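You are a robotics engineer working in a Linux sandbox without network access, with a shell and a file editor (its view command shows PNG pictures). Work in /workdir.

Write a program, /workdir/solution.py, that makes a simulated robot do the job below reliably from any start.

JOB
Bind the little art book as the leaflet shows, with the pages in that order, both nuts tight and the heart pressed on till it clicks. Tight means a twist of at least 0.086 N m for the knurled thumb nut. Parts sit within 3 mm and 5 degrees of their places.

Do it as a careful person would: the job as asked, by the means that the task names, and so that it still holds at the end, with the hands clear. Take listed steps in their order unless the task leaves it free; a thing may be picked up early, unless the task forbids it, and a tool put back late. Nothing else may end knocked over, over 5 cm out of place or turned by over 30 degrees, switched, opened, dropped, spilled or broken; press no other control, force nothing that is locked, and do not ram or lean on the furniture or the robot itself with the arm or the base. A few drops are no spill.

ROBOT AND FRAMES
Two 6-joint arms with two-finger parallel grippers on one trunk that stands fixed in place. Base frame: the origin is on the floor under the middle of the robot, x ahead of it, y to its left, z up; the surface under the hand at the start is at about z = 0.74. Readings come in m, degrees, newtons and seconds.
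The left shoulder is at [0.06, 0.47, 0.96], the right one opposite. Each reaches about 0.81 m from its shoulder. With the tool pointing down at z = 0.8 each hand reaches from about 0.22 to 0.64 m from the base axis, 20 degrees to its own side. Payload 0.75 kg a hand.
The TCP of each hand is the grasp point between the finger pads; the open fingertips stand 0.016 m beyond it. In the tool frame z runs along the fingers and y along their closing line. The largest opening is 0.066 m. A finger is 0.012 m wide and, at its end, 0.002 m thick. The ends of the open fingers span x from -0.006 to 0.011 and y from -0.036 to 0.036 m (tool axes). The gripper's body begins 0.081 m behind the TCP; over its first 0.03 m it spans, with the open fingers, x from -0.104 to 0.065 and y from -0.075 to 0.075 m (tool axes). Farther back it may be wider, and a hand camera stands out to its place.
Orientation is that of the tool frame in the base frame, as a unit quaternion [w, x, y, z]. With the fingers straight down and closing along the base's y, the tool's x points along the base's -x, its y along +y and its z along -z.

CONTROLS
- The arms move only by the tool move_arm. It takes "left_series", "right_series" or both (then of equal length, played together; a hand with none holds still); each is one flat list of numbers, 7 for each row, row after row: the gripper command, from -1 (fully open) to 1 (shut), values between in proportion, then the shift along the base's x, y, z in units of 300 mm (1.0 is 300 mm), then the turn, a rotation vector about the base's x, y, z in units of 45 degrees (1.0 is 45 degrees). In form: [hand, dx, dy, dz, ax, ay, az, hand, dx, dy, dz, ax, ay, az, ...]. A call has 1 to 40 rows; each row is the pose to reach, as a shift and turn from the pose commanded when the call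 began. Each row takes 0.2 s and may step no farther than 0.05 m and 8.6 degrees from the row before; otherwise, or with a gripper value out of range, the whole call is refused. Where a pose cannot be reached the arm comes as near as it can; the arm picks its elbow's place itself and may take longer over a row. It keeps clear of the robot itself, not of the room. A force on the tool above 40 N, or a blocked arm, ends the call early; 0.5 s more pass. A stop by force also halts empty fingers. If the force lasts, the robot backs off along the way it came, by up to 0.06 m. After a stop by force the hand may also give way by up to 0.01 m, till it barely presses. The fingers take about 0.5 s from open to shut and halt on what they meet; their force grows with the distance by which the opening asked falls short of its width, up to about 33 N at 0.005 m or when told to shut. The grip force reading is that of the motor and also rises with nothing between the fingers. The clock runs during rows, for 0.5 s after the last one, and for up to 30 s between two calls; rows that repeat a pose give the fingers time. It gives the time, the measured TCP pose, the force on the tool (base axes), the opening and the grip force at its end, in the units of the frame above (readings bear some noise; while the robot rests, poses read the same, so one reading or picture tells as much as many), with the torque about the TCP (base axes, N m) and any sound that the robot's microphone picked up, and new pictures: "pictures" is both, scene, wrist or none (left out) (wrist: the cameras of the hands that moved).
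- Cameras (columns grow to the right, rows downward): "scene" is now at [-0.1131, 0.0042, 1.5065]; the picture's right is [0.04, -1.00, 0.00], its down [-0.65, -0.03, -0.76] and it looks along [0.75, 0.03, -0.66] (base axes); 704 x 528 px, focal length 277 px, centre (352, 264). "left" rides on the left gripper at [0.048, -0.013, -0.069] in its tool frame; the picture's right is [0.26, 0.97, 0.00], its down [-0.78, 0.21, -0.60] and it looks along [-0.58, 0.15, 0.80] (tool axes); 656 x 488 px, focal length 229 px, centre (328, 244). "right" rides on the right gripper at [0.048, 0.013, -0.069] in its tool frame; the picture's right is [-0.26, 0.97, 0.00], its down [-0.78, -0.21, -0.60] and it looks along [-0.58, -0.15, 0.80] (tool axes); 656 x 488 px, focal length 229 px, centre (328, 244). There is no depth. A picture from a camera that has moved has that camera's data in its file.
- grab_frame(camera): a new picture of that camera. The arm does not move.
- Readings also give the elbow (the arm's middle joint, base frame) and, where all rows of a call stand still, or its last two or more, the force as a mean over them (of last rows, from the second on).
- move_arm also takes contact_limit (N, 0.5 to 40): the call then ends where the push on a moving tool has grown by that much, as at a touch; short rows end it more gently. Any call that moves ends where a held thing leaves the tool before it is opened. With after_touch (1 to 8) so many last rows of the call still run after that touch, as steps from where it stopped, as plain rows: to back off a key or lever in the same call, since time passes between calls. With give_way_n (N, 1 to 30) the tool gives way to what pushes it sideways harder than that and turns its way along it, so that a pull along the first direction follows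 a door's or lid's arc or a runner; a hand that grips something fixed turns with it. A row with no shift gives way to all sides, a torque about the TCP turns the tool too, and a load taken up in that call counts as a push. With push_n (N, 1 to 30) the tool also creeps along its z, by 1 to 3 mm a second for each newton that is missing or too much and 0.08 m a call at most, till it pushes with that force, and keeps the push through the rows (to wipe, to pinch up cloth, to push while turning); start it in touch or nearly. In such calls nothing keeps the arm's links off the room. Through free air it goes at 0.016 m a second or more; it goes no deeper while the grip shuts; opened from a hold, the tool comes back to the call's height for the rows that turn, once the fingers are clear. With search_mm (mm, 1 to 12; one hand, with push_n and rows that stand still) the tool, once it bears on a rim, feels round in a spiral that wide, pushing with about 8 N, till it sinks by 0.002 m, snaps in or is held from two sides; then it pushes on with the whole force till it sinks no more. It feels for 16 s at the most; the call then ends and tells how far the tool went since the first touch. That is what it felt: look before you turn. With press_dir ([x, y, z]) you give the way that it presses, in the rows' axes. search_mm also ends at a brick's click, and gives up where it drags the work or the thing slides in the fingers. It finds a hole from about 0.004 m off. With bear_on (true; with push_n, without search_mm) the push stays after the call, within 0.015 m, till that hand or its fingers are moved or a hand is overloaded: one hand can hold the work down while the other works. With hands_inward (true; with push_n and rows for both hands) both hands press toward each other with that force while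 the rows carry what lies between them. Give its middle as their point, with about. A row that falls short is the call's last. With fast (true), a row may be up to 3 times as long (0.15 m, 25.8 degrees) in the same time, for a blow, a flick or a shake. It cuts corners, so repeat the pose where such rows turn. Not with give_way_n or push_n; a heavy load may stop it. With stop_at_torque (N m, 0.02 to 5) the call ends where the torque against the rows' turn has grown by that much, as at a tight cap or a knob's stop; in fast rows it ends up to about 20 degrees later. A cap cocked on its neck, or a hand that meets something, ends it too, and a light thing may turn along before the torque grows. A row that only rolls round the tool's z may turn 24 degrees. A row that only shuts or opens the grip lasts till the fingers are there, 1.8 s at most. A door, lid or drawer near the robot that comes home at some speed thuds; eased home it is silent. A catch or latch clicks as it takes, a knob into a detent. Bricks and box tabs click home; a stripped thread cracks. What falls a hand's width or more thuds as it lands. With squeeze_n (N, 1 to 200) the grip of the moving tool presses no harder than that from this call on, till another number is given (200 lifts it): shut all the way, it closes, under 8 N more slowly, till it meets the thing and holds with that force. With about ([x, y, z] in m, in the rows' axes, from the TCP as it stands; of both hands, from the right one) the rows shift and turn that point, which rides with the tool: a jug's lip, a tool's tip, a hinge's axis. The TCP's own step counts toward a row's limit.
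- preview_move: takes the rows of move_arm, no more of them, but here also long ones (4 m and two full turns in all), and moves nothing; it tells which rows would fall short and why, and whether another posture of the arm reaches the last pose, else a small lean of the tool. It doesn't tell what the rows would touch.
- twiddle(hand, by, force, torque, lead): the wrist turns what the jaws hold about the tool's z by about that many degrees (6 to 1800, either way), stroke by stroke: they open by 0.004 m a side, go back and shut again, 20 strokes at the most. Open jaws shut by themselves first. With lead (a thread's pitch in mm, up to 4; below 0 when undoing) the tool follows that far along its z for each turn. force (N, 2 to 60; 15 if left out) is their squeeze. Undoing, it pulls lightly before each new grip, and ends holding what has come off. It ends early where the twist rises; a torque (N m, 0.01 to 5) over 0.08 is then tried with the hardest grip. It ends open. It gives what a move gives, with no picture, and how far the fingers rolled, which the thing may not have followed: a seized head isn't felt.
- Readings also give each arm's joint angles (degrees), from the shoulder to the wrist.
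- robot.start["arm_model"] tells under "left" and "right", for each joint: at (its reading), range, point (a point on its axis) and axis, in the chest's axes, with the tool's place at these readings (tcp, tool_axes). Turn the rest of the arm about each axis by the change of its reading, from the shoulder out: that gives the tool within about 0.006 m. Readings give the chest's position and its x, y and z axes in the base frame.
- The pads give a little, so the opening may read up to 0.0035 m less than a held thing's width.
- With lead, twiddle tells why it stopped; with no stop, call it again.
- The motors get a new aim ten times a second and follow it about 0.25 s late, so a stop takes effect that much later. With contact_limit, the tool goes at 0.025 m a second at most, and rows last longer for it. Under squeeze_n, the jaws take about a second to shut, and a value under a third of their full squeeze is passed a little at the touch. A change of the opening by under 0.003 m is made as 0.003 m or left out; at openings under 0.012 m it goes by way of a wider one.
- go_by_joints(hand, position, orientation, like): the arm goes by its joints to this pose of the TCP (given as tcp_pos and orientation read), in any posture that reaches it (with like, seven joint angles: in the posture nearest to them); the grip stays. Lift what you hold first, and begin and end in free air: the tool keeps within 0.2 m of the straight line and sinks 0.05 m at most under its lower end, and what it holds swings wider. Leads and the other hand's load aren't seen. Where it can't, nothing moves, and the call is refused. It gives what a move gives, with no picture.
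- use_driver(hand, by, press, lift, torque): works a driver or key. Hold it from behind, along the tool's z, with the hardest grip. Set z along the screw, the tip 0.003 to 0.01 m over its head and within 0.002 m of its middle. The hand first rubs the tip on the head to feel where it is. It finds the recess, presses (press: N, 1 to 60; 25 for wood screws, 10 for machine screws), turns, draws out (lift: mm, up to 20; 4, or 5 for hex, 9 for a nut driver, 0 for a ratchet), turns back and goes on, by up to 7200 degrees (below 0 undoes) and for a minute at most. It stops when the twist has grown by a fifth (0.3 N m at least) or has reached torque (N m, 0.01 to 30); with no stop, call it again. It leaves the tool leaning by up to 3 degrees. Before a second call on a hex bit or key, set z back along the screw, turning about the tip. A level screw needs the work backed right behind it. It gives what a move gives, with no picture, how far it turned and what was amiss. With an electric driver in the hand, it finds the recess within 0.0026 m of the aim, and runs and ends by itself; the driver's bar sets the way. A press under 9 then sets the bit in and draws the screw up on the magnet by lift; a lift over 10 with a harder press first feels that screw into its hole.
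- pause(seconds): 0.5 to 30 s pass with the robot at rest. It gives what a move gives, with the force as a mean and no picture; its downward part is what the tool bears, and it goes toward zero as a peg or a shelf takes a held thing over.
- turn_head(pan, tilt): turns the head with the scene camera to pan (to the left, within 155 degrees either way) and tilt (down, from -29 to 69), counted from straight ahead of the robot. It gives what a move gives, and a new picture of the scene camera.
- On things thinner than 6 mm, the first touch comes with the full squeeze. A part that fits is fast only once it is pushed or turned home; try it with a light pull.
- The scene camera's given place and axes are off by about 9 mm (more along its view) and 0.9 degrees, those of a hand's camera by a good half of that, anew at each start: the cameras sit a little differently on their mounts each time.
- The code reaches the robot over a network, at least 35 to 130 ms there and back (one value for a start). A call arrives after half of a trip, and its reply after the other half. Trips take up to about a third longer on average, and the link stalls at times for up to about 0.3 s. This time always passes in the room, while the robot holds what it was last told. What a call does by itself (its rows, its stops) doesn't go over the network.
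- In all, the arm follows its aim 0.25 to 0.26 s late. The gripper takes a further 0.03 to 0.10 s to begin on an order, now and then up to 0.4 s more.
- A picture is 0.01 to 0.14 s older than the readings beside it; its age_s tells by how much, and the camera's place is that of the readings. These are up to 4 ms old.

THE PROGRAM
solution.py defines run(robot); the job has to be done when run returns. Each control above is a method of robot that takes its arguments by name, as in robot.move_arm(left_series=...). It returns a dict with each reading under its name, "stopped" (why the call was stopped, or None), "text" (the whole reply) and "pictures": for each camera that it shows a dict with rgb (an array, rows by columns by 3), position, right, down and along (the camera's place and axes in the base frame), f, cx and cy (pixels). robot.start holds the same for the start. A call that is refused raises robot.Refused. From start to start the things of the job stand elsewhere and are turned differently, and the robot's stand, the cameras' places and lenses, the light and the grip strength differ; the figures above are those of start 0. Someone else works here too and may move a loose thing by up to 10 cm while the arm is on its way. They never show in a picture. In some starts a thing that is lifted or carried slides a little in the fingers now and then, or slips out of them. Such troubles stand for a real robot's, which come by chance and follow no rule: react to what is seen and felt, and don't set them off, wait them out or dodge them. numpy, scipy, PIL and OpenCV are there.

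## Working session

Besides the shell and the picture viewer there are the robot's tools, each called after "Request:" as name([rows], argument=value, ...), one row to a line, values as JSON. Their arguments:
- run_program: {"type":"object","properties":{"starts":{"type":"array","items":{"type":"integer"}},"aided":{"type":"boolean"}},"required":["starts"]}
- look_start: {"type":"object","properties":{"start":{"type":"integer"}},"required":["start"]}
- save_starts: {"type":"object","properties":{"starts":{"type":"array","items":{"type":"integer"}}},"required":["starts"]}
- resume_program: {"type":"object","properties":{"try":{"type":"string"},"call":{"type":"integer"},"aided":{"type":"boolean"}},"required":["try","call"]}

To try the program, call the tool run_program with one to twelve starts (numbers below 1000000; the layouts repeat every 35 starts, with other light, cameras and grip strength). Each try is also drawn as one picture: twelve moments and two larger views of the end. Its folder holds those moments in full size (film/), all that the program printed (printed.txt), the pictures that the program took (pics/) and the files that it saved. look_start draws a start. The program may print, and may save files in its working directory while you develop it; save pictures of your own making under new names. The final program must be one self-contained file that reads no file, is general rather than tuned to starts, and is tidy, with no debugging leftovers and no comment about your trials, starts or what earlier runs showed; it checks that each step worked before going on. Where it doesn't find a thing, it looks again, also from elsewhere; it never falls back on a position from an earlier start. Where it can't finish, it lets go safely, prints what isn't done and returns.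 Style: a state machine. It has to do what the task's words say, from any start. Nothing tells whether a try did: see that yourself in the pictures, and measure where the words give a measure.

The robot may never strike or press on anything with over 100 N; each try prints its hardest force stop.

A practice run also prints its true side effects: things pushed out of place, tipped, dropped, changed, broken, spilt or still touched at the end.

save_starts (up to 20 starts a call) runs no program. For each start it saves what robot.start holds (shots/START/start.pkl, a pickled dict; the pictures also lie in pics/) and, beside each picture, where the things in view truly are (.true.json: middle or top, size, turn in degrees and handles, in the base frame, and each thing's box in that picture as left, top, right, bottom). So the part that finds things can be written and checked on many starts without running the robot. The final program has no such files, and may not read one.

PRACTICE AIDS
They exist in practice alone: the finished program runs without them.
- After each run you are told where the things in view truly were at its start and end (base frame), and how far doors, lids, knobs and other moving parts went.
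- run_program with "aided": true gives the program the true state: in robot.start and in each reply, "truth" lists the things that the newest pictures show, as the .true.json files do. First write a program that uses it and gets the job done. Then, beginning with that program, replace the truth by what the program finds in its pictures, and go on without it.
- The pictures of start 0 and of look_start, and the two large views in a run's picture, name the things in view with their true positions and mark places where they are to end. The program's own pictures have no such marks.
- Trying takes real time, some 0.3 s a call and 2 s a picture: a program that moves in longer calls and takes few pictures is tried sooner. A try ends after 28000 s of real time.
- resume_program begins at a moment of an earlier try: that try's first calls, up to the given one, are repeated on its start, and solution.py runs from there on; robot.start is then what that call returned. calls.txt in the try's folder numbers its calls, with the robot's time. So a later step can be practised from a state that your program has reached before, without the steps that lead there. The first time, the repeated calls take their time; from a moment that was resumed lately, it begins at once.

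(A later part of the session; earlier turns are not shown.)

```bash
cd /workdir; cat src/g_job.py
```

```text
# ---------------------------------------------------------------------------------------------
# The job
# ---------------------------------------------------------------------------------------------

class State(Enum):
    SURVEY = auto()
    PLAN = auto()
    LOOK = auto()
    SEARCH = auto()
    LOCATE = auto()
    DRAG = auto()
    PICK = auto()
    SET_DOWN = auto()
    THREAD = auto()
    SEAT = auto()
    SCREW = auto()
    TIGHTEN = auto()
    PRESS = auto()
    CHECK = auto()
    RECOVER = auto()
    FINISH = auto()
    DONE = auto()


RELEASE_HEIGHT = 3 * MM
PATIENCE = 90  # steps without a part being added to the book
# How far a held part may slide (mm) and swivel (degrees), along and about the tool's axes.
PLAY = {PAGE: (3, 0.25, 3, 0.6, 3, 0.6), NUT: (1.5, 0.25, 0.5, 0.05, 0.05, 0.05), HEART: (2, 0.25, 1, 0.6, 1.2, 3.5)}
# Where a nut is tried on its post (mm, along the tool's x and y); the first is surely beside the hole.
PROBES = ((0, 5), (0, 0), (2.2, 0), (-1.6, 0), (4.4, 0), (3.3, 2), (3.3, -2), (1.1, 2), (1.1, -2), (6.6, 0), (5.5, 2),
          (5.5, -2))
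# A nut runs free for about six turns and is seated after seven; it takes more where the thread catches late.
FREE_RUN, MOST_TURNS = 2260 * DEG, 3600 * DEG
TIGHT = 0.1  # N m: the twist that is asked for, with a margin
PROOFS = 3  # tests in a row that a nut has to withstand; a single one may come from the fingertips' friction


class Binder(Workshop):
    """The states of the job; each does one step, checks it, and names the next state."""

    def __init__(self, robot):
        super().__init__(robot)
        self.part = self.move = self.failed = self.trouble = self.doubted = None
        self.steps = self.setbacks = self.helps = self.record = 0
        self.slack = []  # the nuts that are on, but not known to be tight
        self.proofs = {}  # for those that resist, how many tests in a row they have withstood
        self.twists = {nut: [] for nut in self.nuts}
        self.turned = dict.fromkeys(self.nuts, 0.0)
        self.complaints, self.clues = [], []

    def step(self, state):
        self.steps += 1
        if len(self.seats) > self.record:
            self.record, self.steps = len(self.seats), 0
        if self.steps > PATIENCE and not self.carried or self.steps > PATIENCE + 10:
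            state = State.FINISH
        try:
            return getattr(self, "do_" + state.name.lower())()
        except (Setback, self.robot.Refused, ValueError) as setback:
            log("SETBACK", state.name, repr(setback), "" if isinstance(setback, Setback) else __import__("traceback").format_exc())  #DEV
            self.setbacks += 1
            self.failed = self.failed if state is State.RECOVER else state
            return State.RECOVER

    # Finding and planning

    def do_survey(self):
        self.survey()
        log("lost", [part.name for part in self.parts if part.lost])  #DEV
        return State.PLAN if self.back.lost else State.LOCATE

    def next_parts(self):
        """The parts of which one has to be moved next, and the places that it may go to."""
        step = gap(self.back.pose, self.site)
        if np.linalg.norm(step[:3]) > 10 * MM or np.linalg.norm(step[3:]) > 10 * DEG:
            return [self.back], [self.site]
        order = [*itertools.chain(*(([page], self.spacers) for page in self.pages)), [self.front], self.nuts, self.nuts,
                 [self.heart]]
        parts = [part for part in order[len(self.seats) - 1] if part not in self.seats]
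        shape, seat = parts[0].shape, self.stack_top @ shift(z=parts[0].shape.thickness)
        if shape is NUT:
            return parts, [seat @ shift(*self.free_post) @ turn("z", yaw * DEG) for yaw in range(0, 360, 15)]
        if shape is HEART:
            return parts, [self.stack_top @ HEART_SEAT]
        return parts, [seat @ level(0, 0, RELEASE_HEIGHT, k * np.pi) for k in range(shape.symmetry)]

    @property
    def free_post(self):
        seats = [self.seats[nut][0, 3] for nut in self.nuts if nut in self.seats]
        return POSTS[1] if seats and seats[0] < 0 else POSTS[0]

    def do_plan(self):
        self.setbacks = self.helps = 0
        for part in self.parts:
            if part.pose is None or part is self.top and part.lost:
                return self.miss(part)
        if self.slack:
            self.part = self.slack[0]
            return State.TIGHTEN
        if not self.loose:
            return State.FINISH
        if self.loose == [self.heart] and self.clicked:
            return State.CHECK
        if self.site is None:
            self.site = choose_site(self)
            log("site", apply(self.site, BACK_COVER.middle) * 1000)  #DEV
        for part in (*self.nuts, self.heart) if len(self.seats) < 3 and self.steps < PATIENCE / 2 else ():
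            if (planner := Planner(self, part)).awkward() and (move := planner.aside([])):
                return self.adopt(move)
        parts, places = self.next_parts()
        planners = [Planner(self, part) for part in parts if not part.lost]
        if not planners:
            return self.miss(parts[0])
        planners.sort(key=lambda planner: planner.starts[0][0] if planner.starts else np.inf)
        ways = Planner.direct, Planner.by_stop, Planner.by_drag, Planner.by_clearing
        for means, planner in itertools.product(ways, planners):
            if move := means(planner, places):
                return self.adopt(move)
        if self.doubted is not parts[0]:
            self.doubted = parts[0]
            return self.miss(parts[0])
        self.complaints.append(f"No hand can take the {parts[0].name} where it lies.")
        return State.FINISH

    def adopt(self, move):
        self.move, self.part = move, move.part
        log("PLAN", self.part.name, move.arm.side, move.way.name, self.part.middle * 1000, move.target[:3, 3] * 1000, move.cost)  #DEV
        return State.LOOK

    def miss(self, part, views=()):
        """Note that a part is not where some pictures should show it, so that it is searched for."""
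        self.part, self.clues, part.lost = part, list(views), True
        self.trouble = self.mat[:3, 3] if part.pose is None else part.middle
        return State.SEARCH

    def do_look(self):
        part, expected = self.part, self.part.pose
        self.take(self.move.arm)
        views = self.close_views(part.middle, expected @ self.move.hold.tool)
        pose = examine(views, part, expected)
        if pose is None:
            return self.miss(part, views)
        self.settle(part, pose)
        step = gap(expected, part.pose)
        log("  seen", step[:3] * 1000, step[3:] / DEG)  #DEV
        if np.linalg.norm(step[:3]) > 5 * MM or np.linalg.norm(step[3:]) > 10 * DEG:
            return State.PLAN
        return State.DRAG if self.move.way is Way.DRAG else State.PICK

    def do_search(self):
        """Look round the place of some trouble, ever wider while the part in work is not found."""
        part, views, self.clues = self.part, self.clues, []
        for inner, outer in (0.0, 0.12), (0.12, 0.25), (0.25, 0.9):
            views += self.look_round(self.trouble, inner, outer)
            self.review(part, views, self.trouble, outer)
            log("  searched", outer, len(views), [part.name for part in self.parts if part.lost])  #DEV
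            if part.lost:
                continue
            if self.over_post(part):
                self.mount(part)
                part.on_posts = True
            return State.SEAT if self.over_posts(part) else State.LOCATE
        self.complaints.append(f"The {part.name} cannot be found.")
        return State.FINISH

    def over_posts(self, part):
        """Whether a loose board lies with its holes at the posts."""
        return part.shape in BOARDS and part not in self.seats and distance(part.pose, self.back.pose) < 8 * MM

    def over_post(self, part):
        """Whether a loose nut stands with its hole at the free post."""
        return (part.shape is NUT and part not in self.seats and self.top is self.front
                and distance(part.pose, self.back.pose @ shift(*self.free_post)) < 3 * MM)

    def book_views(self, point):
        tool = self.back.pose @ pointing((1 + self.arm.sign) * np.pi / 2, -20 * DEG)
        return self.close_views(point, tool)

    def do_locate(self):
        top = self.top
        if top.pose is None:
            return self.miss(top)
        self.take(self.best_arm(top.middle))
        views = self.book_views(top.middle)
        for guess in self.top_guesses():
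            if (pose := examine(views, top, guess)) is not None:
                log("  located", gap(top.pose, pose)[:3] * 1000, gap(top.pose, pose)[3:] / DEG)  #DEV
                self.settle(top, pose)
                return State.PLAN
        return self.miss(top, views)

    # Moving parts

    def reach_round(self, tool, opening, depth):
        """Come down to a pose with the fingers open; the last stretch, of that depth, is straight."""
        arm = self.arm
        arm.set_opening(opening)
        self.travel(arm.drawn_in(shift(z=depth + 30 * MM) @ tool))
        if arm.home_in(shift(z=depth) @ tool, np.eye(4), 1.2 * MM, tries=4) > 2.5 * MM:
            raise Setback("the hand does not come to rest over the " + self.part.name)
        short = arm.sink(arm.tool[2, 3] - tool[2, 3])
        if distance(arm.tool, tool) > 2.5 * MM and short < 1.5 * MM:
            arm.creep(gap(arm.tool, tool)[:3] * [1, 1, 0])
        return short

    def take_hold(self):
        part, arm, hold = self.part, self.arm, self.move.hold
        short = self.reach_round(part.pose @ hold.tool, hold.opening, hold.depth + 2 * MM)
        log("  sunk", short * 1000, gap(arm.tool, part.pose @ hold.tool)[:3] * 1000)  #DEV
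        if short > min(hold.depth - 1.2 * MM, 3 * MM):
            raise Setback("the fingers do not get round the " + part.name)
        if hold.width:
            arm.ease()
            arm.squeeze(15 if part.shape in BOARDS else 30)
            log("  gripped", arm.opening * 1000, arm.reply[arm.side + "_gripper_force"])  #DEV
            if not arm.grips(hold.width):
                raise Setback("the fingers have not closed on the " + part.name)

    def do_drag(self):
        part, arm, pinched = self.part, self.arm, self.move.hold.width > 0
        self.take_hold()
        way = gap(part.pose, self.move.target)[:3] * [1, 1, 0]
        part.pose, end = shift(*way) @ part.pose, shift(*way) @ arm.tool
        if pinched:
            arm.glide(end, speed=0.04)
            arm.release()
        else:
            arm.glide(shift(*way / np.linalg.norm(way) * RAKE_GAP) @ end, end, speed=0.04)
        arm.rise(30 * MM)
        return State.PLAN

    def do_pick(self):
        part, arm, hold = self.part, self.arm, self.move.hold
        self.take_hold()
        held = inverse(arm.tool) @ part.pose
        self.carried, self.held = part, shift(y=(inverse(hold.tool) - held)[1, 3]) @ held
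        self.setbacks, part.on_posts = 0, False
        arm.rise(30 * MM)
        log("  lifted", arm.opening * 1000)  #DEV
        if not arm.grips(hold.width):
            raise Setback("the " + part.name + " has stayed behind")
        return self.delivery()

    def delivery(self):
        """The state that brings the carried part to its target."""
        if self.move.way is Way.SET_DOWN or self.part is self.back:
            return State.SET_DOWN
        return {NUT: State.SCREW, HEART: State.PRESS}.get(self.part.shape, State.THREAD)

    def in_hand(self):
        """Measure how the carried part sits in the fingers. The pads centre it between them, so it
        can only slide and swivel in their plane. Returns the picture, with the part masked."""
        part, hold, view = self.carried, self.move.hold, self.snap()
        tool = view.camera @ inverse(self.arm.camera_in_tool())
        play = np.multiply(PLAY.get(part.shape, PLAY[PAGE]), [MM] * 3 + [DEG] * 3)
        free = play > [0.3 * MM] * 3 + [1 * DEG] * 3
        held = nudge(gap(np.eye(4), self.held @ hold.tool) * free) @ inverse(hold.tool)
        pose, count, share = fit([view], part, tool @ held, play, (20, 12, 6, 3, 2), axes=inverse(held))
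        log("  in hand", count, share, gap(np.eye(4), inverse(tool) @ pose @ hold.tool) / ([MM] * 3 + [DEG] * 3))  #DEV
        seen = count >= 8 and share > (0.25 if part.shape in BOARDS else 0.4)
        if not self.arm.grips(hold.width) or not seen and part.shape is not NUT:
            raise Setback("the " + part.name + " does not show in the hand")
        self.held = inverse(tool) @ pose if seen else held
        view.hide(apply(inverse(view.camera) @ tool @ self.held, part.corners()), 3)
        return view

    @property
    def load(self):
        """The pose of the carried part."""
        return self.arm.tool @ self.held

    def lower(self, z, stride=5 * MM):
        """Lower the carried part to a height. Returns by how much it has stayed above."""
        return self.arm.sink(self.load[2, 3] - z, stride)

    def let_go(self, pose):
        arm = self.arm
        arm.ease()
        arm.release()
        self.carried.pose, self.carried = pose, None
        arm.rise(self.clear_height())

    def clear_height(self):
        """How far the hand has to rise to be clear of what it has been working on."""
        near = self.back.pose is not None and distance(self.arm.tool, self.back.pose) < 0.1
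        return np.clip(near * (self.tips[2, 3] + 35 * MM - self.arm.tool[2, 3]) if near else 0, 30 * MM, 0.1)

    def do_set_down(self):
        part, arm, target = self.part, self.arm, self.move.target
        self.travel(arm.drawn_in(shift(z=35 * MM) @ target @ inverse(self.held)))
        if part is not self.back:
            with contextlib.suppress(Setback):
                self.in_hand()
        arm.home_in(shift(z=4 * MM) @ target, self.held, 2 * MM, tries=2)
        short = self.lower(target[2, 3] - 0.5 * MM)
        overhang = part.lowest(self.load) - apply(arm.tool, hand_points(arm.opening))[:, 2].min()
        log("  set down", short * 1000, overhang * 1000)  #DEV
        if short > 4 * MM + max(0.0, overhang):
            raise Setback("something lies under the " + part.name)
        self.let_go(level(*target[:2, 3], part.lowest(target) + part.shape.thickness, yaw_of(target)))
        if self.setbacks:
            return State.SEARCH
        return State.LOCATE if part is self.back else State.PLAN

    # Boards

    def find_posts(self, view, posts=POSTS):
        """Refine the book's place by the tips of its posts. Returns their frame, or None if one does not show."""
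        spread = np.array([0.7 * MM, 0.7 * MM, 0.5 * MM, 1e-4, 1e-4, 0.8 * DEG])
        tips, _, _ = fit([view], Part("posts", Pins(posts), ()), self.tips, spread, (4, 3, 2))
        shares = [fit([view], Part("post", Pins([post]), ()), tips, spread / 100, (2,))[2] for post in posts]
        log("  posts", np.array(shares), gap(self.tips, tips)[:3] * 1000, gap(self.tips, tips)[5] / DEG)  #DEV
< truncated lines 313-396 >
... self.place_book(self.load @ inverse(over))
        self.let_go(self.stack_top @ over)
        return State.SEAT

    def on_posts(self, views, seat):
        """Find the board in work on the posts, on its seat or caught above it; None if it is not there."""
        fits = [fit(views, self.part, shift(z=rise) @ seat, ANYHOW, (12, 8, 4, 2, 2))
                for rise in np.arange(0, self.tips[2, 3] - seat[2, 3] + 5 * MM, 8 * MM)]
        pose, count, share = max(fits, key=lambda found: found[1])
        log("  seated", count, share, gap(seat, pose)[:3] * 1000, gap(seat, pose)[3:] / DEG)  #DEV
        there = count >= 25 and share > 0.45 and distance(pose, seat) < 8 * MM and abs(gap(seat, pose)[5]) < 8 * DEG
        return pose if there else None

    def do_seat(self):
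        """Check that a board has gone all the way down the posts, and help it if it has not."""
        part, over = self.part, self.facing(self.part.pose)
        seat = self.stack_top @ over

        def down(pose):
            return (apply(pose, POSTS)[:, 2] - seat[2, 3]).max() < 2.2 * MM

        self.take(self.arm or self.best_arm(part.middle)).set_opening(FULL_OPENING)
        views = [self.snap()]
        pose = self.on_posts(views, seat)
        if pose is None or not down(pose):
            views = self.book_views(apply(seat, part.shape.middle))
            pose = self.on_posts(views, seat)
        if pose is None:
            self.helps += 1
            return self.miss(part, views) if self.helps < 3 else State.LOCATE
        if down(pose):
            self.place_book(pose @ inverse(over))
            self.bind(part, over)
            self.find_posts(views[-1])
            return State.PLAN
        part.pose, part.lost, part.on_posts = pose, False, True
        self.helps += 1
        if self.helps > 2:
            return State.PLAN
        arm = self.touch(pose[:3, 3])
        for _ in range(2):
            arm.sink(arm.tool[2, 3] - seat[2, 3] - FINGERTIP[2] + 2 * MM)
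            arm.wiggle(7 * DEG)
        arm.ease()
        arm.rise(self.clear_height())
        return State.SEAT

    def touch(self, point):
        """Bring the shut fingertips down on a point of the book. Returns the arm."""
        arm = self.take(self.best_arm(point))
        tool = turn("z", yaw_of(self.back.pose)) @ pointing((1 + arm.sign) * np.pi / 2)
        tool = shift(*point - tool[:3, :3] @ FINGERTIP) @ tool
        self.reach_round(tool, 0.0, 3 * MM)
        return arm

    # Nuts

    def feel_for_tip(self, goal):
        """Touch the post with the nut, here and there round a goal, till it sinks over the tip."""
        arm, axes = self.arm, goal @ inverse(self.held)
        for k, (x, y) in enumerate(PROBES):
            arm.home_in(shift(*axes[:2, :2] @ [x * MM, y * MM], 3 * MM) @ goal, self.held, 0.6 * MM, tries=3)
            self.lower(goal[2, 3] - 6 * MM, 1.5 * MM)
            drop = gap(self.load, goal)[2]
            log("  probe", x, y, axes[:3, :3].T @ gap(goal, self.load)[:3] * 1000, arm.preload * 1000, arm.force)  #DEV
            if drop > 4.2 * MM:
                raise Setback("the nut has missed the post")
            if k and drop > 1.2 * MM:
                return
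            goal = shift(z=-max(drop, 0) if k else -drop) @ goal
            arm.rise(8 * MM)
        raise Setback("the nut does not go over the post")

    def mount(self, nut):
        """Note that a nut is on the free post. Working on it may shake the other one loose."""
        self.slack, self.carried = [nut, *(other for other in self.nuts if other in self.seats)], None
        self.proofs, self.twists[nut] = {other: 0 for other in self.slack[1:]}, []
        self.bind(nut, shift(*self.free_post) @ shift(z=NUT.thickness + 4 * MM))

    def do_screw(self):
        """Set a nut on its post and give it its first turn."""
        part, arm, post = self.part, self.arm, self.free_post
        seat = shift(*post) @ shift(z=NUT.thickness)
        over = inverse(self.tips) @ arm.wound_back(self.tips @ seat @ inverse(self.held)) @ self.held
        self.beside_posts(self.tips @ over, post[None])
        self.feel_for_tip(self.aim_at_posts(self.in_hand(), post[None]) @ over)
        self.mount(part)
        self.turned[part] = 0.0
        self.light_stroke()
        log("  started", gap(self.tips @ over, self.load)[:3] * 1000)  #DEV
        arm.release()
        arm.rise(30 * MM)
        return State.PLAN

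    def find_nut(self):
        """Find the nut in work on its post. Returns the point of the cover under it, or None if it has come off."""
        part = self.part
        views = self.close_views(part.middle, self.arm.wound_back(part.pose @ holds(NUT)[0].tool))
        self.find_book(views)
        pose, count, share = fit(views, part, part.pose, np.array([0.7 * MM, 0.7 * MM, 2 * MM, 1e-4, 1e-4, 1e-4]), (6, 4, 2, 2))
        log("  nut", count, share, (inverse(self.front.pose) @ pose)[:3, 3] * 1000, round(self.turned[part] / DEG))  #DEV
        if count < 12 or share < 0.4 or distance(pose, part.pose) > 2.5 * MM or min(marks_seen(views, part, pose)) < 1:
            pose = part.pose if part.on_posts else None
        return None if pose is None else np.r_[pose[:2, 3], self.front.pose[2, 3]]

    def do_tighten(self):
        """One stroke of the wrist: light while the nut runs free, firm near its seat, a test once it resists."""
        part = self.part
        arm = self.take(self.best_arm(part.middle))
        foot = self.find_nut()
        if foot is None:
            self.slack.remove(part)
            del self.seats[part]
            return self.miss(part)
        tool = arm.wound_back(shift(*foot) @ shift(z=FINGERTIP[2] + 1.5 * MM) @ pointing(0))
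        self.dev_watch()  #DEV
        if part in self.proofs:
            # Closing along the spine, with the pads centred, the fingertips cannot catch on the cover's edge.
            roll = (yaw_of(tool) - yaw_of(self.back.pose) - 110 * DEG) % np.pi
            self.grip_nut(tool @ turn("z", roll) @ shift(-FINGERTIP[0]))
            self.test_stroke()
        elif self.turned[part] + 2 * ROLL_RANGE > FREE_RUN:
            self.grip_nut(tool)
            self.firm_stroke()
        else:
            self.grip_nut(shift(z=4 * MM) @ tool)
            self.light_stroke()
        arm.release()
        arm.bear_down(0)
        self.dev_nut("released")  #DEV
        arm.rise(30 * MM)
        self.seats[part][2, 3] = self.seats[self.front][2, 3] + NUT.thickness + 4 * MM * max(0, 1 - self.turned[part] / FREE_RUN)
        if part in self.slack and self.turned[part] > MOST_TURNS:
            self.slack.remove(part)
            self.complaints.append("A nut is down, but has not been felt to be tight.")
        self.steps -= 2
        return State.PLAN if self.slack else State.LOCATE

    def grip_nut(self, tool):
        hold, self.part.on_posts = holds(NUT)[0], False
        self.reach_round(tool, hold.opening, 4 * MM)
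        self.arm.squeeze(200)
        if not self.arm.grips(hold.width):
            raise Setback("the nut is not between the fingers")
        self.part.on_posts = True
        self.dev_nut("gripped")  #DEV

    def light_stroke(self):
        """Turn the nut as far as the wrist goes, following it down its thread."""
        arm, before = self.arm, self.arm.roll_left
        arm.roll(before, 12 * DEG, push_n=6, stop_at_torque=0.08)
        self.turned[self.part] += before - arm.roll_left
        arm.take_aim()

    def twist_on(self, angle):
        """Turn the gripped nut a little further. Returns the twist that it takes."""
        arm = self.arm
        arm.roll(angle, 5 * DEG)
        self.turned[self.part] += angle
        self.dev_nut("twist", round(self.turned[self.part] / DEG), arm.twist, arm.force, arm.opening * 1000, arm.tool[:3, 3] * 1000)  #DEV
        return arm.twist

    def resisted(self, twists):
        """Whether some twists exceed, by what is asked for, the friction that was felt while the nut ran."""
        return np.mean(twists) > np.mean(sorted(self.twists[self.part])[:4]) + TIGHT

    def firm_stroke(self):
        """Press the stack together with the fingertips and turn on, till the nut resists or the pads slip round it."""
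        arm, twists = self.arm, self.twists[self.part]
        arm.bear_down(22, 1.5 * MM)
        opening, first = arm.opening, len(twists)
        while arm.roll_left > 15 * DEG:
            arm.bear_down(22)
            twists.append(self.twist_on(15 * DEG))
            if len(twists) > first + 1 and self.resisted(np.subtract(twists[-2:], 0.05)) or arm.opening < opening - 0.7 * MM:
                self.proofs[self.part] = 0
                return

    def test_stroke(self):
        """Turn on by small steps. A tight nut resists from the start; friction builds up only slowly.
        The two nuts are tested in turns, since work on one may ease the other."""
        arm, part = self.arm, self.part
        arm.bear_down(26, 1.5 * MM)
        arm.bear_down(26)
        twists = [self.twist_on(3 * DEG) for _ in range(8)]
        log("  test", np.mean(twists[1:4]), np.mean(twists[4:]), np.mean(sorted(self.twists[part])[:4]))  #DEV
        if self.resisted(twists[1:4]) and self.resisted(twists[4:]):
            self.proofs[part] += 1
            self.slack.remove(part)
            if self.proofs[part] < PROOFS and all(nut in self.seats for nut in self.nuts):
                self.slack.append(part)
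        else:
            del self.proofs[part]

    def dev_watch(self):  #DEV
        if "truth" not in self.robot.start or self.turned[self.part] + 2 * ROLL_RANGE < FREE_RUN:  #DEV
            return  #DEV
        self.robot.turn_head(pan=150, tilt=0)  #DEV
        self.robot.grab_frame(camera=[a.side for a in self.arms if a is not self.arm][0])  #DEV
        for yaw, lean in (0, -10), (0, 10), (90, 0), (-90, 0), (40, 0), (-40, 0):  #DEV
            self.look_at(self.front.middle, yaw * DEG, lean * DEG, 0.11)  #DEV
            names = [x["name"] for x in self.robot.grab_frame(camera=self.arm.side)["truth"]]  #DEV
            if all(any(word in name for name in names) for word in ("nut", "back")):  #DEV
                return  #DEV

    def dev_nut(self, *tag):  #DEV
        t = self.arm.reply.get("truth", [])  #DEV
        back = [x for x in t if "back" in x["name"]] or [x for x in t if "front" in x["name"]]  #DEV
        nuts = [(x["name"][-1], round((back[0]["yaw"] - x["yaw"]) % 360)) for x in t if back and "nut" in x["name"] and x["centre"][2] > 0.79]  #DEV
        log("  ", *tag, nuts, [x["name"][:1] + str(x["yaw"]) for x in back])  #DEV

    # The heart

    @property
    def clicked(self):
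        return any(arm.clicked for arm in self.arms)

    def push_till_click(self, forces):
        """Push ever harder till the heart clicks, then take the hand off it."""
        arm = self.arm
        for force in forces:
            if not arm.clicked:
                arm.bear_down(force)
                log("  push", force, arm.force, arm.tool[:3, 3] * 1000)  #DEV
        arm.bear_down(0)
        arm.release()
        arm.rise(self.clear_height())

    def do_press(self):
        """Set the heart on its stud and push it home, as hard as the grip on it allows."""
        arm = self.arm
        self.travel(shift(z=35 * MM) @ self.front.pose @ HEART_SEAT @ inverse(self.held))
        self.find_book([self.in_hand()])
        seat, arm.clicked = self.front.pose @ HEART_SEAT, False
        arm.home_in(shift(z=STUD[2] + 2 * MM) @ seat, self.held, 0.6 * MM)
        self.heart.pose, self.carried = seat, None
        arm.sink(self.load[2, 3] - seat[2, 3], 2 * MM)
        log("  heart", (inverse(seat) @ self.load)[:3, 3] * 1000, gap(seat, self.load)[3:] / DEG)  #DEV
        self.push_till_click((12, 18, 24))
        return State.CHECK

    def do_check(self):
        """See that the heart sits as it should. If it has not clicked, press on its top, or else take it off again."""
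        part = self.part = self.heart
        self.take(self.arm or self.best_arm(self.front.middle))
        views = self.book_views(apply(self.front.pose, STUD))
        self.find_book(views)
        seat = self.front.pose @ HEART_SEAT
        pose, count, share = fit(views, part, seat, np.array([5 * MM, 5 * MM, 2 * MM, 0.02, 0.02, 0.2]), (12, 8, 4, 2, 2))
        log("  check", self.clicked, count, share, (inverse(seat) @ pose)[:3, 3] * 1000, gap(seat, pose)[3:] / DEG)  #DEV
        if count < 15 or share < 0.4:
            for arm in self.arms:
                arm.clicked = False
            return self.miss(part, views)
        part.pose, in_place = pose, distance(pose, seat) < 3 * MM
        if self.clicked:
            self.bind(part, HEART_SEAT)
            if not in_place or abs(gap(seat, pose)[5]) > 5 * DEG:
                self.complaints.append("The heart sits askew.")
        elif in_place and not self.helps:
            self.helps += 1
            self.touch(apply(pose, HEART.middle))
            self.push_till_click((15, 22, 29, 36))
            return State.CHECK
        return State.PLAN

    # Trouble and the end

    def do_recover(self):
        """With the part still in hand: try again, then put it back, then lay it down on the spot.
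        With an empty hand: get clear and look at what has happened."""
        if self.failed is State.SURVEY:
            return State.SURVEY
        arm, part = self.take(self.arm or self.arms[0]), self.carried
        if self.setbacks == 1 or part is None:
            self.trouble = arm.tool[:3, 3]
        if part and arm.grips(self.move.hold.width):
            if self.setbacks <= 3:
                arm.rise(self.clear_height())
                if self.setbacks == 3:
                    self.move = replace(self.move, target=part.pose, way=Way.SET_DOWN)
                return self.delivery()
            self.lower(TABLE_TOP + part.shape.thickness)
        if part:
            part.pose = level(*self.load[:2, 3], MAT_TOP + part.shape.thickness, yaw_of(self.load))
            self.carried, part.lost, self.trouble = None, True, part.middle
        if arm.grip == 1:
            arm.release()
        arm.rise(self.clear_height())
        if self.part is None:
            return State.PLAN
        return State.SEAT if self.part.pose is not None and self.over_posts(self.part) else State.SEARCH

    def do_finish(self):
        with contextlib.suppress(Setback, self.robot.Refused):
            if self.carried:
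                self.lower(TABLE_TOP + self.carried.shape.thickness)
                self.let_go(self.load)
            if self.arm:
                self.take(self.arm)
                self.park()
        left = [part.name for part in self.loose] + ["tightening of a nut"] * bool(self.slack)
        print(*self.complaints, "Not done: " + ", ".join(left) + "." if left else "The book is bound.")
        return State.DONE


def run(robot):
    binder, state = Binder(robot), State.SURVEY
    while state is not State.DONE:
        state = binder.step(state)
```

```bash
cd /workdir; sed -n 310,400p src/g_job.py; cat src/e_work.py
```

```text
        tips, _, _ = fit([view], Part("posts", Pins(posts), ()), self.tips, spread, (4, 3, 2))
        shares = [fit([view], Part("post", Pins([post]), ()), tips, spread / 100, (2,))[2] for post in posts]
        log("  posts", np.array(shares), gap(self.tips, tips)[:3] * 1000, gap(self.tips, tips)[5] / DEG)  #DEV
        if min(shares) < 0.35:
            return None
        self.place_book(tips)
        return tips

    def top_guesses(self):
        """Where the book's uppermost board may be: where it was, or turned about one of the posts."""
        angles, posts = np.array([12, -12, 24, -24, 36, -36]) * DEG, apply(self.back.pose, POSTS)
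        return [self.top.pose] + [shift(*post) @ turn("z", angle) @ shift(*-post) @ self.top.pose
                                  for angle in angles for post in posts]

    def find_book(self, views):
        """Refine the book's place by its uppermost board."""
        fits = []
        for guess in self.top_guesses():
            fits.append(fit(views, self.top, guess, ANYHOW * [1, 1, 0.5, 1, 1, 1], (12, 6, 4, 2, 2)))
            if fits[-1][2] > 0.65:
                break
        pose, count, share = max(fits, key=lambda found: found[1])
        log("  book", len(fits), count, share, gap(self.top.pose, pose)[:3] * 1000, gap(self.top.pose, pose)[3:] / DEG)  #DEV
        if count < 15 or share < 0.45:
            raise Setback("the book is not where it was")
        self.place_book(levelled(pose) @ inverse(self.seats[self.top]))

    def aim_at_posts(self, view, posts=POSTS):
        """The frame between the tips, as they show in a picture or else as the uppermost board does."""
        undisturbed = self.top is not self.front and not self.setbacks
        tips = self.find_posts(view, posts) if undisturbed else None
        if tips is None:
            self.find_book([view])
            tips = self.find_posts(view, posts)
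        return self.tips if tips is None else tips

    def beside_posts(self, goal, posts=POSTS):
        """Bring the load near a goal, to where the camera sees the tips past it and past the fingers."""
        view, relief = self.in_hand(), self.relief()
        sight = cv2.distanceTransform(np.pad(view.clear, 1), cv2.DIST_L2, 3)
        points = apply(self.tips, np.concatenate([posts, posts - [0, 0, 6 * MM]]))
        steps, options = lattice(range(-90, 91, 6), range(-78, 79, 6), (20, 35, 50)), []
        for yaw in np.arange(-30, 31, 15):
            tool = goal @ turn("z", yaw * DEG) @ inverse(self.held)
            pixels = view.pixels(apply(inverse(tool @ self.arm.camera_in_tool()), points - steps[:, None]))
            margins = map_coordinates(sight, pixels.T[::-1] + 1, order=0).min(0)
            costs = np.linalg.norm(steps, axis=1) / MM + abs(yaw) + 8 * np.maximum(0, 14 - margins)
            options += [(cost, shift(*step) @ tool) for cost, step in zip(costs, steps)]
        for cost, pose in sorted(options, key=lambda option: option[0]):
            if self.arm.spare(pose) > 5 * MM and self.room(self.arm, pose, relief) > 10 * MM:
                log("  beside", cost, gap(goal, pose @ self.held)[:3] * 1000, gap(goal, pose @ self.held)[5] / DEG)  #DEV
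                return self.travel(pose)
        raise Setback("the hand cannot get near the posts")

    def facing(self, pose):
        """The seat on top of the stack for the board in work, the way round that is nearest to a pose."""
        halves = round(wrap(yaw_of(pose) - yaw_of(self.back.pose)) / np.pi) * (self.part.shape.symmetry - 1)
        return level(0, 0, self.part.shape.thickness, halves * np.pi)

    def work_down(self, z, stride, wiggles):
        """Lower the carried board to a height; where it catches, bear on it lightly and wiggle it.
        Returns whether it has got there."""
        arm, angles = self.arm, [angle * DEG for angle in range(3, 3 + wiggles)]
        while (short := self.lower(z, stride)) > 1.5 * MM:
            while self.load[2, 3] - z > short - 1.2 * MM:
                log("  caught", short * 1000, gap(self.load, self.tips @ self.facing(self.move.target))[:3] * 1000, arm.force)  #DEV
                if not angles:
                    return False
                arm.bear_down(7)
                arm.wiggle(angles.pop(0))
        return True

    def do_thread(self):
        """Put a board over the tips, past the step where the posts widen, and down to the stack."""
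        arm, over = self.arm, self.facing(self.move.target)
        self.beside_posts(self.tips @ over)
        tips = self.aim_at_posts(self.in_hand())
        arm.home_in(shift(z=1.5 * MM) @ tips @ over, self.held, 0.6 * MM)
        start, lowest = (tips @ over)[2, 3], (self.stack_top @ over)[2, 3] + RELEASE_HEIGHT
        if not self.work_down(start - 4 * MM, 3 * MM, wiggles=1):
            raise Setback("the holes have missed the posts")
        if self.work_down(np.clip(lowest, start - 10 * MM, start - 8 * MM), 4 * MM, wiggles=3):
            self.work_down(lowest, 7 * MM, wiggles=2)
        if self.part is self.front:
            arm.wiggle(2.5 * DEG)  # It ends at the step, and may rest there on one side unfelt.
        log("  threaded", gap(self.stack_top @ over, self.load)[:3] * 1000, gap(self.stack_top @ over, self.load)[5] / DEG, arm.force)  #DEV
        self.place_book(self.load @ inverse(over))
        self.let_go(self.stack_top @ over)
        return State.SEAT

    def on_posts(self, views, seat):
# ---------------------------------------------------------------------------------------------
# The table, and getting about there
# ---------------------------------------------------------------------------------------------

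WORK_AREA = MAT.size - np.array([38, 26]) * MM
# Hand poses for the first pictures: yaw, lean and the camera's height over the table.
SURVEY_LOOKS = ((90, -25, 0.15), (60, -10, 0.2), (0, -15, 0.16), (-50, 15, 0.2), (-90, 20, 0.17), (0, 15, 0.19),
                (100, 0, 0.17))


class Workshop:
    """What the robot knows of the table, and how it moves and looks about there."""

    def __init__(self, robot):
        self.robot, self.head = robot, Head()
        self.arms = [Arm(robot, side) for side in ("left", "right")]
        self.pages = [Part(colour + " page", PAGE, (colour,)) for colour in PAGE_ORDER]
        self.spacers = [Part("spacer", SPACER, ("white",)) for _ in self.pages]
        self.front = Part("front cover", FRONT_COVER, ("dark",))
        self.back = Part("back cover", BACK_COVER, ("dark",))
        self.nuts = [Part("nut", NUT, ("brass", "umber", "yellow", "white")) for _ in POSTS]
        self.heart = Part("heart", HEART, ("crimson", "pink"))
        self.parts = [*self.pages, *self.spacers, self.back, self.front, *self.nuts, self.heart]
        self.seats = {self.back: np.eye(4)}
        self.arm = self.carried = self.held = self.site = None
        self.furniture = Relief()
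        self.furniture.add([[0, -1, 0], [STAND_FRONT, -1, 0], [STAND_FRONT, 1, 0], [0, 1, 0]], 0, STAND_TOP)

    # The book: its parts have their seats in the back cover's frame

    @property
    def loose(self):
        return [part for part in self.parts if part not in self.seats]

    @property
    def top(self):
        """The uppermost board of the book."""
        return [part for part in self.seats if part.shape not in (NUT, HEART)][-1]

    @property
    def stack_top(self):
        """The frame between the posts on top of the boards that are bound so far."""
        return self.back.pose @ shift(z=self.seats[self.top][2, 3])

    @property
    def tips(self):
        """The frame between the tips of the posts."""
        return self.back.pose @ shift(z=POST_HEIGHT)

    def place_book(self, pose):
        """Note that the book stands under that frame between its posts."""
        self.site = level(*pose[:2, 3], MAT_TOP + BACK_COVER.thickness, yaw_of(pose))
        for part, seat in self.seats.items():
            part.pose = self.site @ seat

    def bind(self, part, seat):
        """Note that a part has become one with the book; seat is its pose on top of the stack."""
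        self.seats[part] = shift(z=self.seats[self.top][2, 3]) @ seat
        part.pose, part.lost, part.on_posts = self.back.pose @ self.seats[part], False, part.shape in BOARDS

    def settle(self, part, pose):
        """Note where a part has been seen. The tilt of a small one hardly shows, but on bare mat it has none."""
        part.pose, part.lost = pose, False
        if part in self.seats and part is not self.back:
            self.place_book(levelled(pose) @ inverse(self.seats[part]))
        elif part.shape in (NUT, HEART) and self.on_bare_mat(part):
            half = shift(z=part.shape.thickness / 2)
            part.pose = levelled(pose @ inverse(half)) @ half

    def on_bare_mat(self, part):
        points = apply(levelled(part.pose), part.underside())
        inside = (abs(apply(inverse(self.mat), points.mean(0))[:2]) < MAT.size / 2 - 4 * MM).all()
        return inside and abs(points[0, 2] - MAT_TOP) < 3 * MM and self.furniture.clearance(points) > -3 * MM

    # Room

    def relief(self, without=()):
        relief = Relief(self.furniture)
        for part in self.parts:
            if part.pose is not None and part is not self.carried and part not in without:
                for corners in part.corners(), *(ORNAMENTS if part.shape is PAGE else ()):
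                    relief.add(apply(part.pose, corners), 1.5 * MM)
                for tip in apply(self.tips, POSTS) if part is self.back else ():
                    relief.add([tip], 7 * MM)
        return relief

    def in_the_way(self, part, pose, site):
        """Whether a part at that pose would be under the book or too near it for the fingers."""
        local = apply(inverse(site) @ pose, part.underside()) - BACK_COVER.middle
        return part is not self.back and bool((abs(local[:, :2]) < BACK_COVER.size / 2 + 16 * MM).all(1).any())

    def room(self, arm, tool, relief):
        """The gap under the hand and its load at a pose; negative also where the arm cannot go."""
        opening = max(arm.opening, FULL_OPENING * (1 - arm.grip) / 2)
        if arm.spare(tool) < -4 * MM or not keeps_off_stand(arm, tool, opening):
            return -1.0
        points = hand_points(opening)
        if self.carried:
            points = np.concatenate([points, apply(self.held, self.carried.underside())])
        return relief.clearance(apply(tool, points))

    def take(self, arm):
        """Make an arm the working one; the other gets out of its way."""
        if self.arm not in (None, arm):
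            self.park()
        self.arm = arm
        if not arm.aim_known:
            arm.take_aim()
        return arm

    def travel(self, goal, margin=18 * MM):
        """Go up, across and down to a pose, no higher than the way needs."""
        arm, relief, here = self.arm, self.relief(), self.arm.tool
        first, last = (min(margin, self.room(arm, pose, relief) - 3 * MM) for pose in (here, goal))
        if last < -10 * MM:
            raise Setback("there is no room for the hand")
        for rise, inward in sorted(itertools.product(np.arange(0, 0.3, 0.01), (0, 0.05, 0.1)), key=sum):
            height = min(here[2, 3], goal[2, 3]) + rise
            up, over = (arm.drawn_in(shift(-inward, 0, max(0, height - pose[2, 3])) @ pose) for pose in (here, goal))
            legs = (up, over, margin, 30), (here, up, first, 8), (over, goal, last, 8)
            if all(self.room(arm, pose, relief) > least
                   for start, end, least, count in legs for pose in arm.line(start, end, np.linspace(0, 1, count))):
                break
        else:
            raise Setback("there is no free way for the hand")
        route = [end for start, end in ((here, up), (up, over), (over, goal)) if abs(gap(start, end)).max() > 1e-4]
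        arm.glide(*route, speed=0.15 if self.carried else 0.22)

    def park(self):
        self.travel(shift(0.3, 0.5 * self.arm.sign, 1.03) @ pointing(0))
        self.arm = None

    def best_arm(self, point):
        """The arm that stands upright over a point with most reach to spare."""
        return max(self.arms, key=lambda arm: arm.spare(shift(*point) @ pointing(0)) + 0.03 * (arm is self.arm))

    # Pictures

    def snap(self):
        return View(self.arm.photograph(), self.arm)

    def vantage(self, target, yaw, lean, height, relief):
        """A pose that has the target in the clear part of the picture, drawn in till it is free and
        in reach. Returns how far it had to be drawn in, and the pose."""
        arm, tool = self.arm, pointing(yaw, lean)
        sight = tool[:3, :3] @ [-0.25, 0, 1]
        tool[:3, 3] = target + sight / sight[2] * height - tool[:3, :3] @ arm.mount[:3, 3]
        start = shift(max(0, 0.27 - tool[0, 3])) @ tool
        way = np.array([0.32, 0.3 * arm.sign, tool[2, 3] + 0.08]) - start[:3, 3]
        for share in np.linspace(0, 1, 30):
            pose = shift(*share * way) @ start
            if arm.spare(pose) > 3 * MM and self.room(arm, pose, relief) > 20 * MM:
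                return distance(pose, tool), pose
        return np.inf, None

    def look_at(self, target, yaw, lean, height, leeway=25 * MM):
        """A list with one picture of the target, or an empty one if there is no pose for it. Where
        the hand cannot stand as asked, within some leeway, it looks outward from its shoulder."""
        relief, bearing = self.relief(), np.arctan2(*(target - self.arm.shoulder)[1::-1])
        options = []
        for stance in (yaw, lean), (bearing, 0.0), (bearing, 15 * DEG), (bearing, 30 * DEG):
            options.append(self.vantage(target, *stance, height, relief))
            if options[-1][0] < leeway:
                break
        _, pose = min(options, key=lambda option: option[0])
        if pose is None:
            return []
        self.travel(pose)
        return [self.snap()]

    def close_views(self, target, tool):
        """Two pictures of a point, taken with the open hand turned about as in that pose."""
        yaw, lean = np.arctan2(-tool[0, 1], tool[1, 1]), np.clip(-np.arcsin(tool[2, 0]), -45 * DEG, 10 * DEG)
        self.arm.set_opening(FULL_OPENING)
        return [view for side, height in ((1, 0.15), (-1, 0.135))
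                for view in self.look_at(target + side * 25 * MM * tool[:3, 1], yaw, lean, height)]

    def look_round(self, centre, inner, outer):
        """Pictures of that part of the table that lies between two distances from a point."""
        offsets = [offset for offset in [np.zeros(3), *lattice(range(-490, 500, 140), range(-770, 780, 140), [0])]
                   if inner <= np.linalg.norm(offset) < outer]
        targets = [np.r_[(centre + offset)[:2], MAT_TOP if offset.any() else min(centre[2], MAT_TOP + 60 * MM)]
                   for offset in offsets]
        targets = [target for target in targets if (abs(apply(inverse(self.mat), target)[:2]) < WORK_AREA / 2 + 0.1).all()]
        views = []
        for arm in sorted(self.arms, key=lambda arm: arm is not self.arm):
            own = [target for target in targets if (target[1] > 0) == (arm.sign > 0)]
            for target, yaw in zip(own, itertools.cycle((70, 0, 35))):
                self.take(arm).set_opening(FULL_OPENING)
                views += self.look_at(target, arm.sign * yaw * DEG, -10 * DEG, 0.19, leeway=0.05)
        return views

    # Finding things

    def known(self, part):
        """The other parts whose places are known and do not depend on this one's."""
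        return [other for other in self.parts if not (other is part or other.lost or other is self.carried)
                and not (part in self.seats and other in self.seats)]

    def occupied(self, part, pose):
        """Whether at that pose the part would run through, or lie under, another one."""
        points = apply(pose, part.underside() * [1, 1, 0.3])
        for other in self.known(part):
            local = apply(inverse(other.pose), points) - other.shape.middle
            if np.mean((abs(local[:, :2]) < other.shape.size / 2).all(1) & (local[:, 2] < 1 * MM)) > 0.15:
                return True
        return False

    def search(self, parts, views, low, high, z=MAT_TOP + 10 * MM, piled=False):
        """Look for lost parts with their tops at about a height, in pictures of a patch of the table:
        on its free parts, or also piled on things of another colour."""
        plan = Plan(views, low, high, z, 2 * MM)
        rows, columns = np.moveaxis(self.furniture.cells(plan.grid), -1, 0)
        for kind in dict.fromkeys((part.shape, part.colours) for part in parts):
            wanted = [part for part in parts if (part.shape, part.colours) == kind]
            taken = (self.furniture.heights[rows, columns] > 0.77) | (plan.grid[..., 0] < 0.19)
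            for other in self.known(wanted[0]):
                if not piled or other.colours == wanted[0].colours:
                    taken |= plan.within(other.shape, other.pose, 1 * MM)
            for measure in (presence, likeness) if kind[1] in GREYS else (likeness,):
                for score, guess in plan.spot(wanted[0], len(wanted) + 6, taken, measure) if wanted else ():
                    pose = examine(views, wanted[0], guess) if wanted and score > 0.2 else None
                    if pose is not None and not self.occupied(wanted[0], pose):
                        self.settle(wanted.pop(0), pose)

    def review(self, first, views, centre, radius):
        """Check all that should lie near a point, and search there for what is lost; one part goes first."""
        parts = sorted([self.top, *self.loose], key=lambda part: part is not first)
        for part in parts:
            if not part.lost and np.linalg.norm((part.middle - centre)[:2]) < radius:
                pose = examine(views, part, part.pose)
                part.lost = pose is None
                if pose is not None:
                    self.settle(part, pose)
        patch = np.maximum(centre[:2] - radius - 0.08, (0.15, -0.6)), np.minimum(centre[:2] + radius + 0.08, (0.9, 0.8))
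        stack = 0.0 if self.back.pose is None else self.seats[self.top][2, 3]
        for rise, piled in (0, False), (0, True), (stack, True), (stack + 10 * MM, True):
            lost = [part for part in parts if part.lost]
            if lost:
                self.search(lost, views, *patch, MAT_TOP + 8 * MM + rise, piled)

    def survey(self):
        """Find the pages, calibrate both arms on them, and find everything else."""
        for arm in self.arms:
            self.take(arm)
        self.park()
        scene = View(self.robot.turn_head(pan=8, tilt=50)["pictures"]["scene"], self.head)
        self.head.grey = mat_grey([scene])
        plan = Plan([scene], (0.2, -0.45), (0.8, 0.75), RAIL_TOP + PAGE.thickness, 3 * MM)
        for page in self.pages:
            self.settle(page, plan.spot(page, 1, ~plan.known, likeness)[0][1])
        low, high = np.min([page.middle for page in self.pages], 0), np.max([page.middle for page in self.pages], 0)
        views = self.first_pictures(low, high)
        calibrate([scene] + views, self.pages, (60, 60, 40, 30, 20, 12, 6))
        for page in self.pages:
            page.pose = right_way_round(views, page, page.pose)
        self.enter_leaflet(scene)
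        patch = low[:2] - (0.12, 0.3), high[:2] + (0.17, 0.15)
        self.search(self.spacers, views, *patch)
        boards = [part for part in self.pages + self.spacers if not part.lost]
        for part in boards:
            part.pose = level(*part.pose[:2, 3], RAIL_TOP + part.shape.thickness, yaw_of(part.pose))
        miss = calibrate([scene] + views, boards, (4, 3, 2, 2))
        log("calibrated", len(views), len(miss), np.median(abs(miss)))  #DEV
        self.enter_mat(boards, views)
        self.search([self.back], views + [scene], *patch, MAT_TOP + BACK_COVER.thickness)
        self.search([self.front, *self.nuts, self.heart], views + [scene], *patch)

    def first_pictures(self, low, high):
        """Pictures of the pages and their surroundings from many sides, taken from a safe height."""
        bare, self.furniture = self.furniture, Relief(self.furniture)
        for x, z in (0, 0.81), (high[0] + 0.07, 1.05):
            self.furniture.add([[x, -1, 0], [1, -1, 0], [1, 1, 0], [x, 1, 0]], 0, z)
        views = []
        try:
            for arm in self.arms:
                nearest = sorted(self.pages, key=lambda page: np.linalg.norm(page.middle - arm.shoulder))
                targets = [page.middle for page in nearest[:4 if arm.sign > 0 else 3]]
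                looks = list(zip(SURVEY_LOOKS + SURVEY_LOOKS[::-1], itertools.cycle(targets)))
                y = low[1] + (0.175 if arm.sign > 0 else -0.1)
                looks += [((yaw, -15, 0.17), np.array([x, y, low[2]]))
                          for yaw, x in ((90, low[0]), (30, low[0] + 0.05), (90, high[0] - 0.03), (20, high[0] - 0.03))]
                self.take(arm)
                own = [view for (yaw, lean, height), target in looks
                       for view in self.look_at(target, arm.sign * yaw * DEG, lean * DEG, height, leeway=0.3)]
                arm.grey = mat_grey(own)
                views += own
        finally:
            self.furniture = bare
        return views

    def enter_leaflet(self, scene):
        """The leaflet is the white thing that leans back behind the mat."""
        far, middle = max(page.middle[0] for page in self.pages), np.mean([page.middle[1] for page in self.pages])
        plan = Plan([scene], (far + 0.06, middle - 0.6), (far + 0.4, middle + 0.4), TABLE_TOP + 2 * MM, 3 * MM)
        darkest, brightest = plan.colours.min(-1), plan.colours.max(-1)
        white = cv2.morphologyEx(((darkest > 1.35) & (brightest < 1.3 * darkest)).astype(np.uint8),
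                                 cv2.MORPH_CLOSE, np.ones((5, 5)))
        count, labels, stats, _ = cv2.connectedComponentsWithStats(white)
        for label in range(1, count):
            if stats[label, cv2.CC_STAT_AREA] > 1000:
                for step in range(8):
                    self.furniture.add(plan.grid[labels == label] + [0.02 * step, 0, 0], 6 * MM, 0.78 + 0.036 * step)

    def enter_mat(self, boards, views):
        """The mat reaches a little farther than the boards on it, and these lie across pairs of rails."""
        yaw = np.angle(np.mean([np.exp(2j * (yaw_of(part.pose) + np.pi / 2)) for part in boards])) / 2 - np.pi / 2
        corners = apply(turn("z", -yaw), np.concatenate([apply(part.pose, part.corners()) for part in boards]))
        guess = turn("z", yaw) @ shift(*(corners.min(0) + corners.max(0))[:2] / 2, MAT_TOP)
        mat = Part("mat", MAT, ("mat",))
        self.mat, _, _ = fit(views, mat, guess, np.array([10 * MM, 10 * MM, 1e-5, 1e-5, 1e-5, 0.01]), (20, 14, 8, 4, 2))
        self.furniture.add(apply(self.mat, mat.corners()), 1.5 * MM, MAT_TOP)
        xs = np.sort(apply(inverse(self.mat), [part.middle for part in boards])[:, 0])
        self.tracks = [group.mean() for group in np.split(xs, np.flatnonzero(np.diff(xs) > 50 * MM) + 1)]
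        for x, side in itertools.product(self.tracks, (-1, 1)):
            ends = [[x + side * 24 * MM, end * WORK_AREA[1] / 2, RAIL_TOP - MAT_TOP] for end in (-1, 1)]
            self.furniture.add(apply(self.mat, ends), 4.5 * MM)
```

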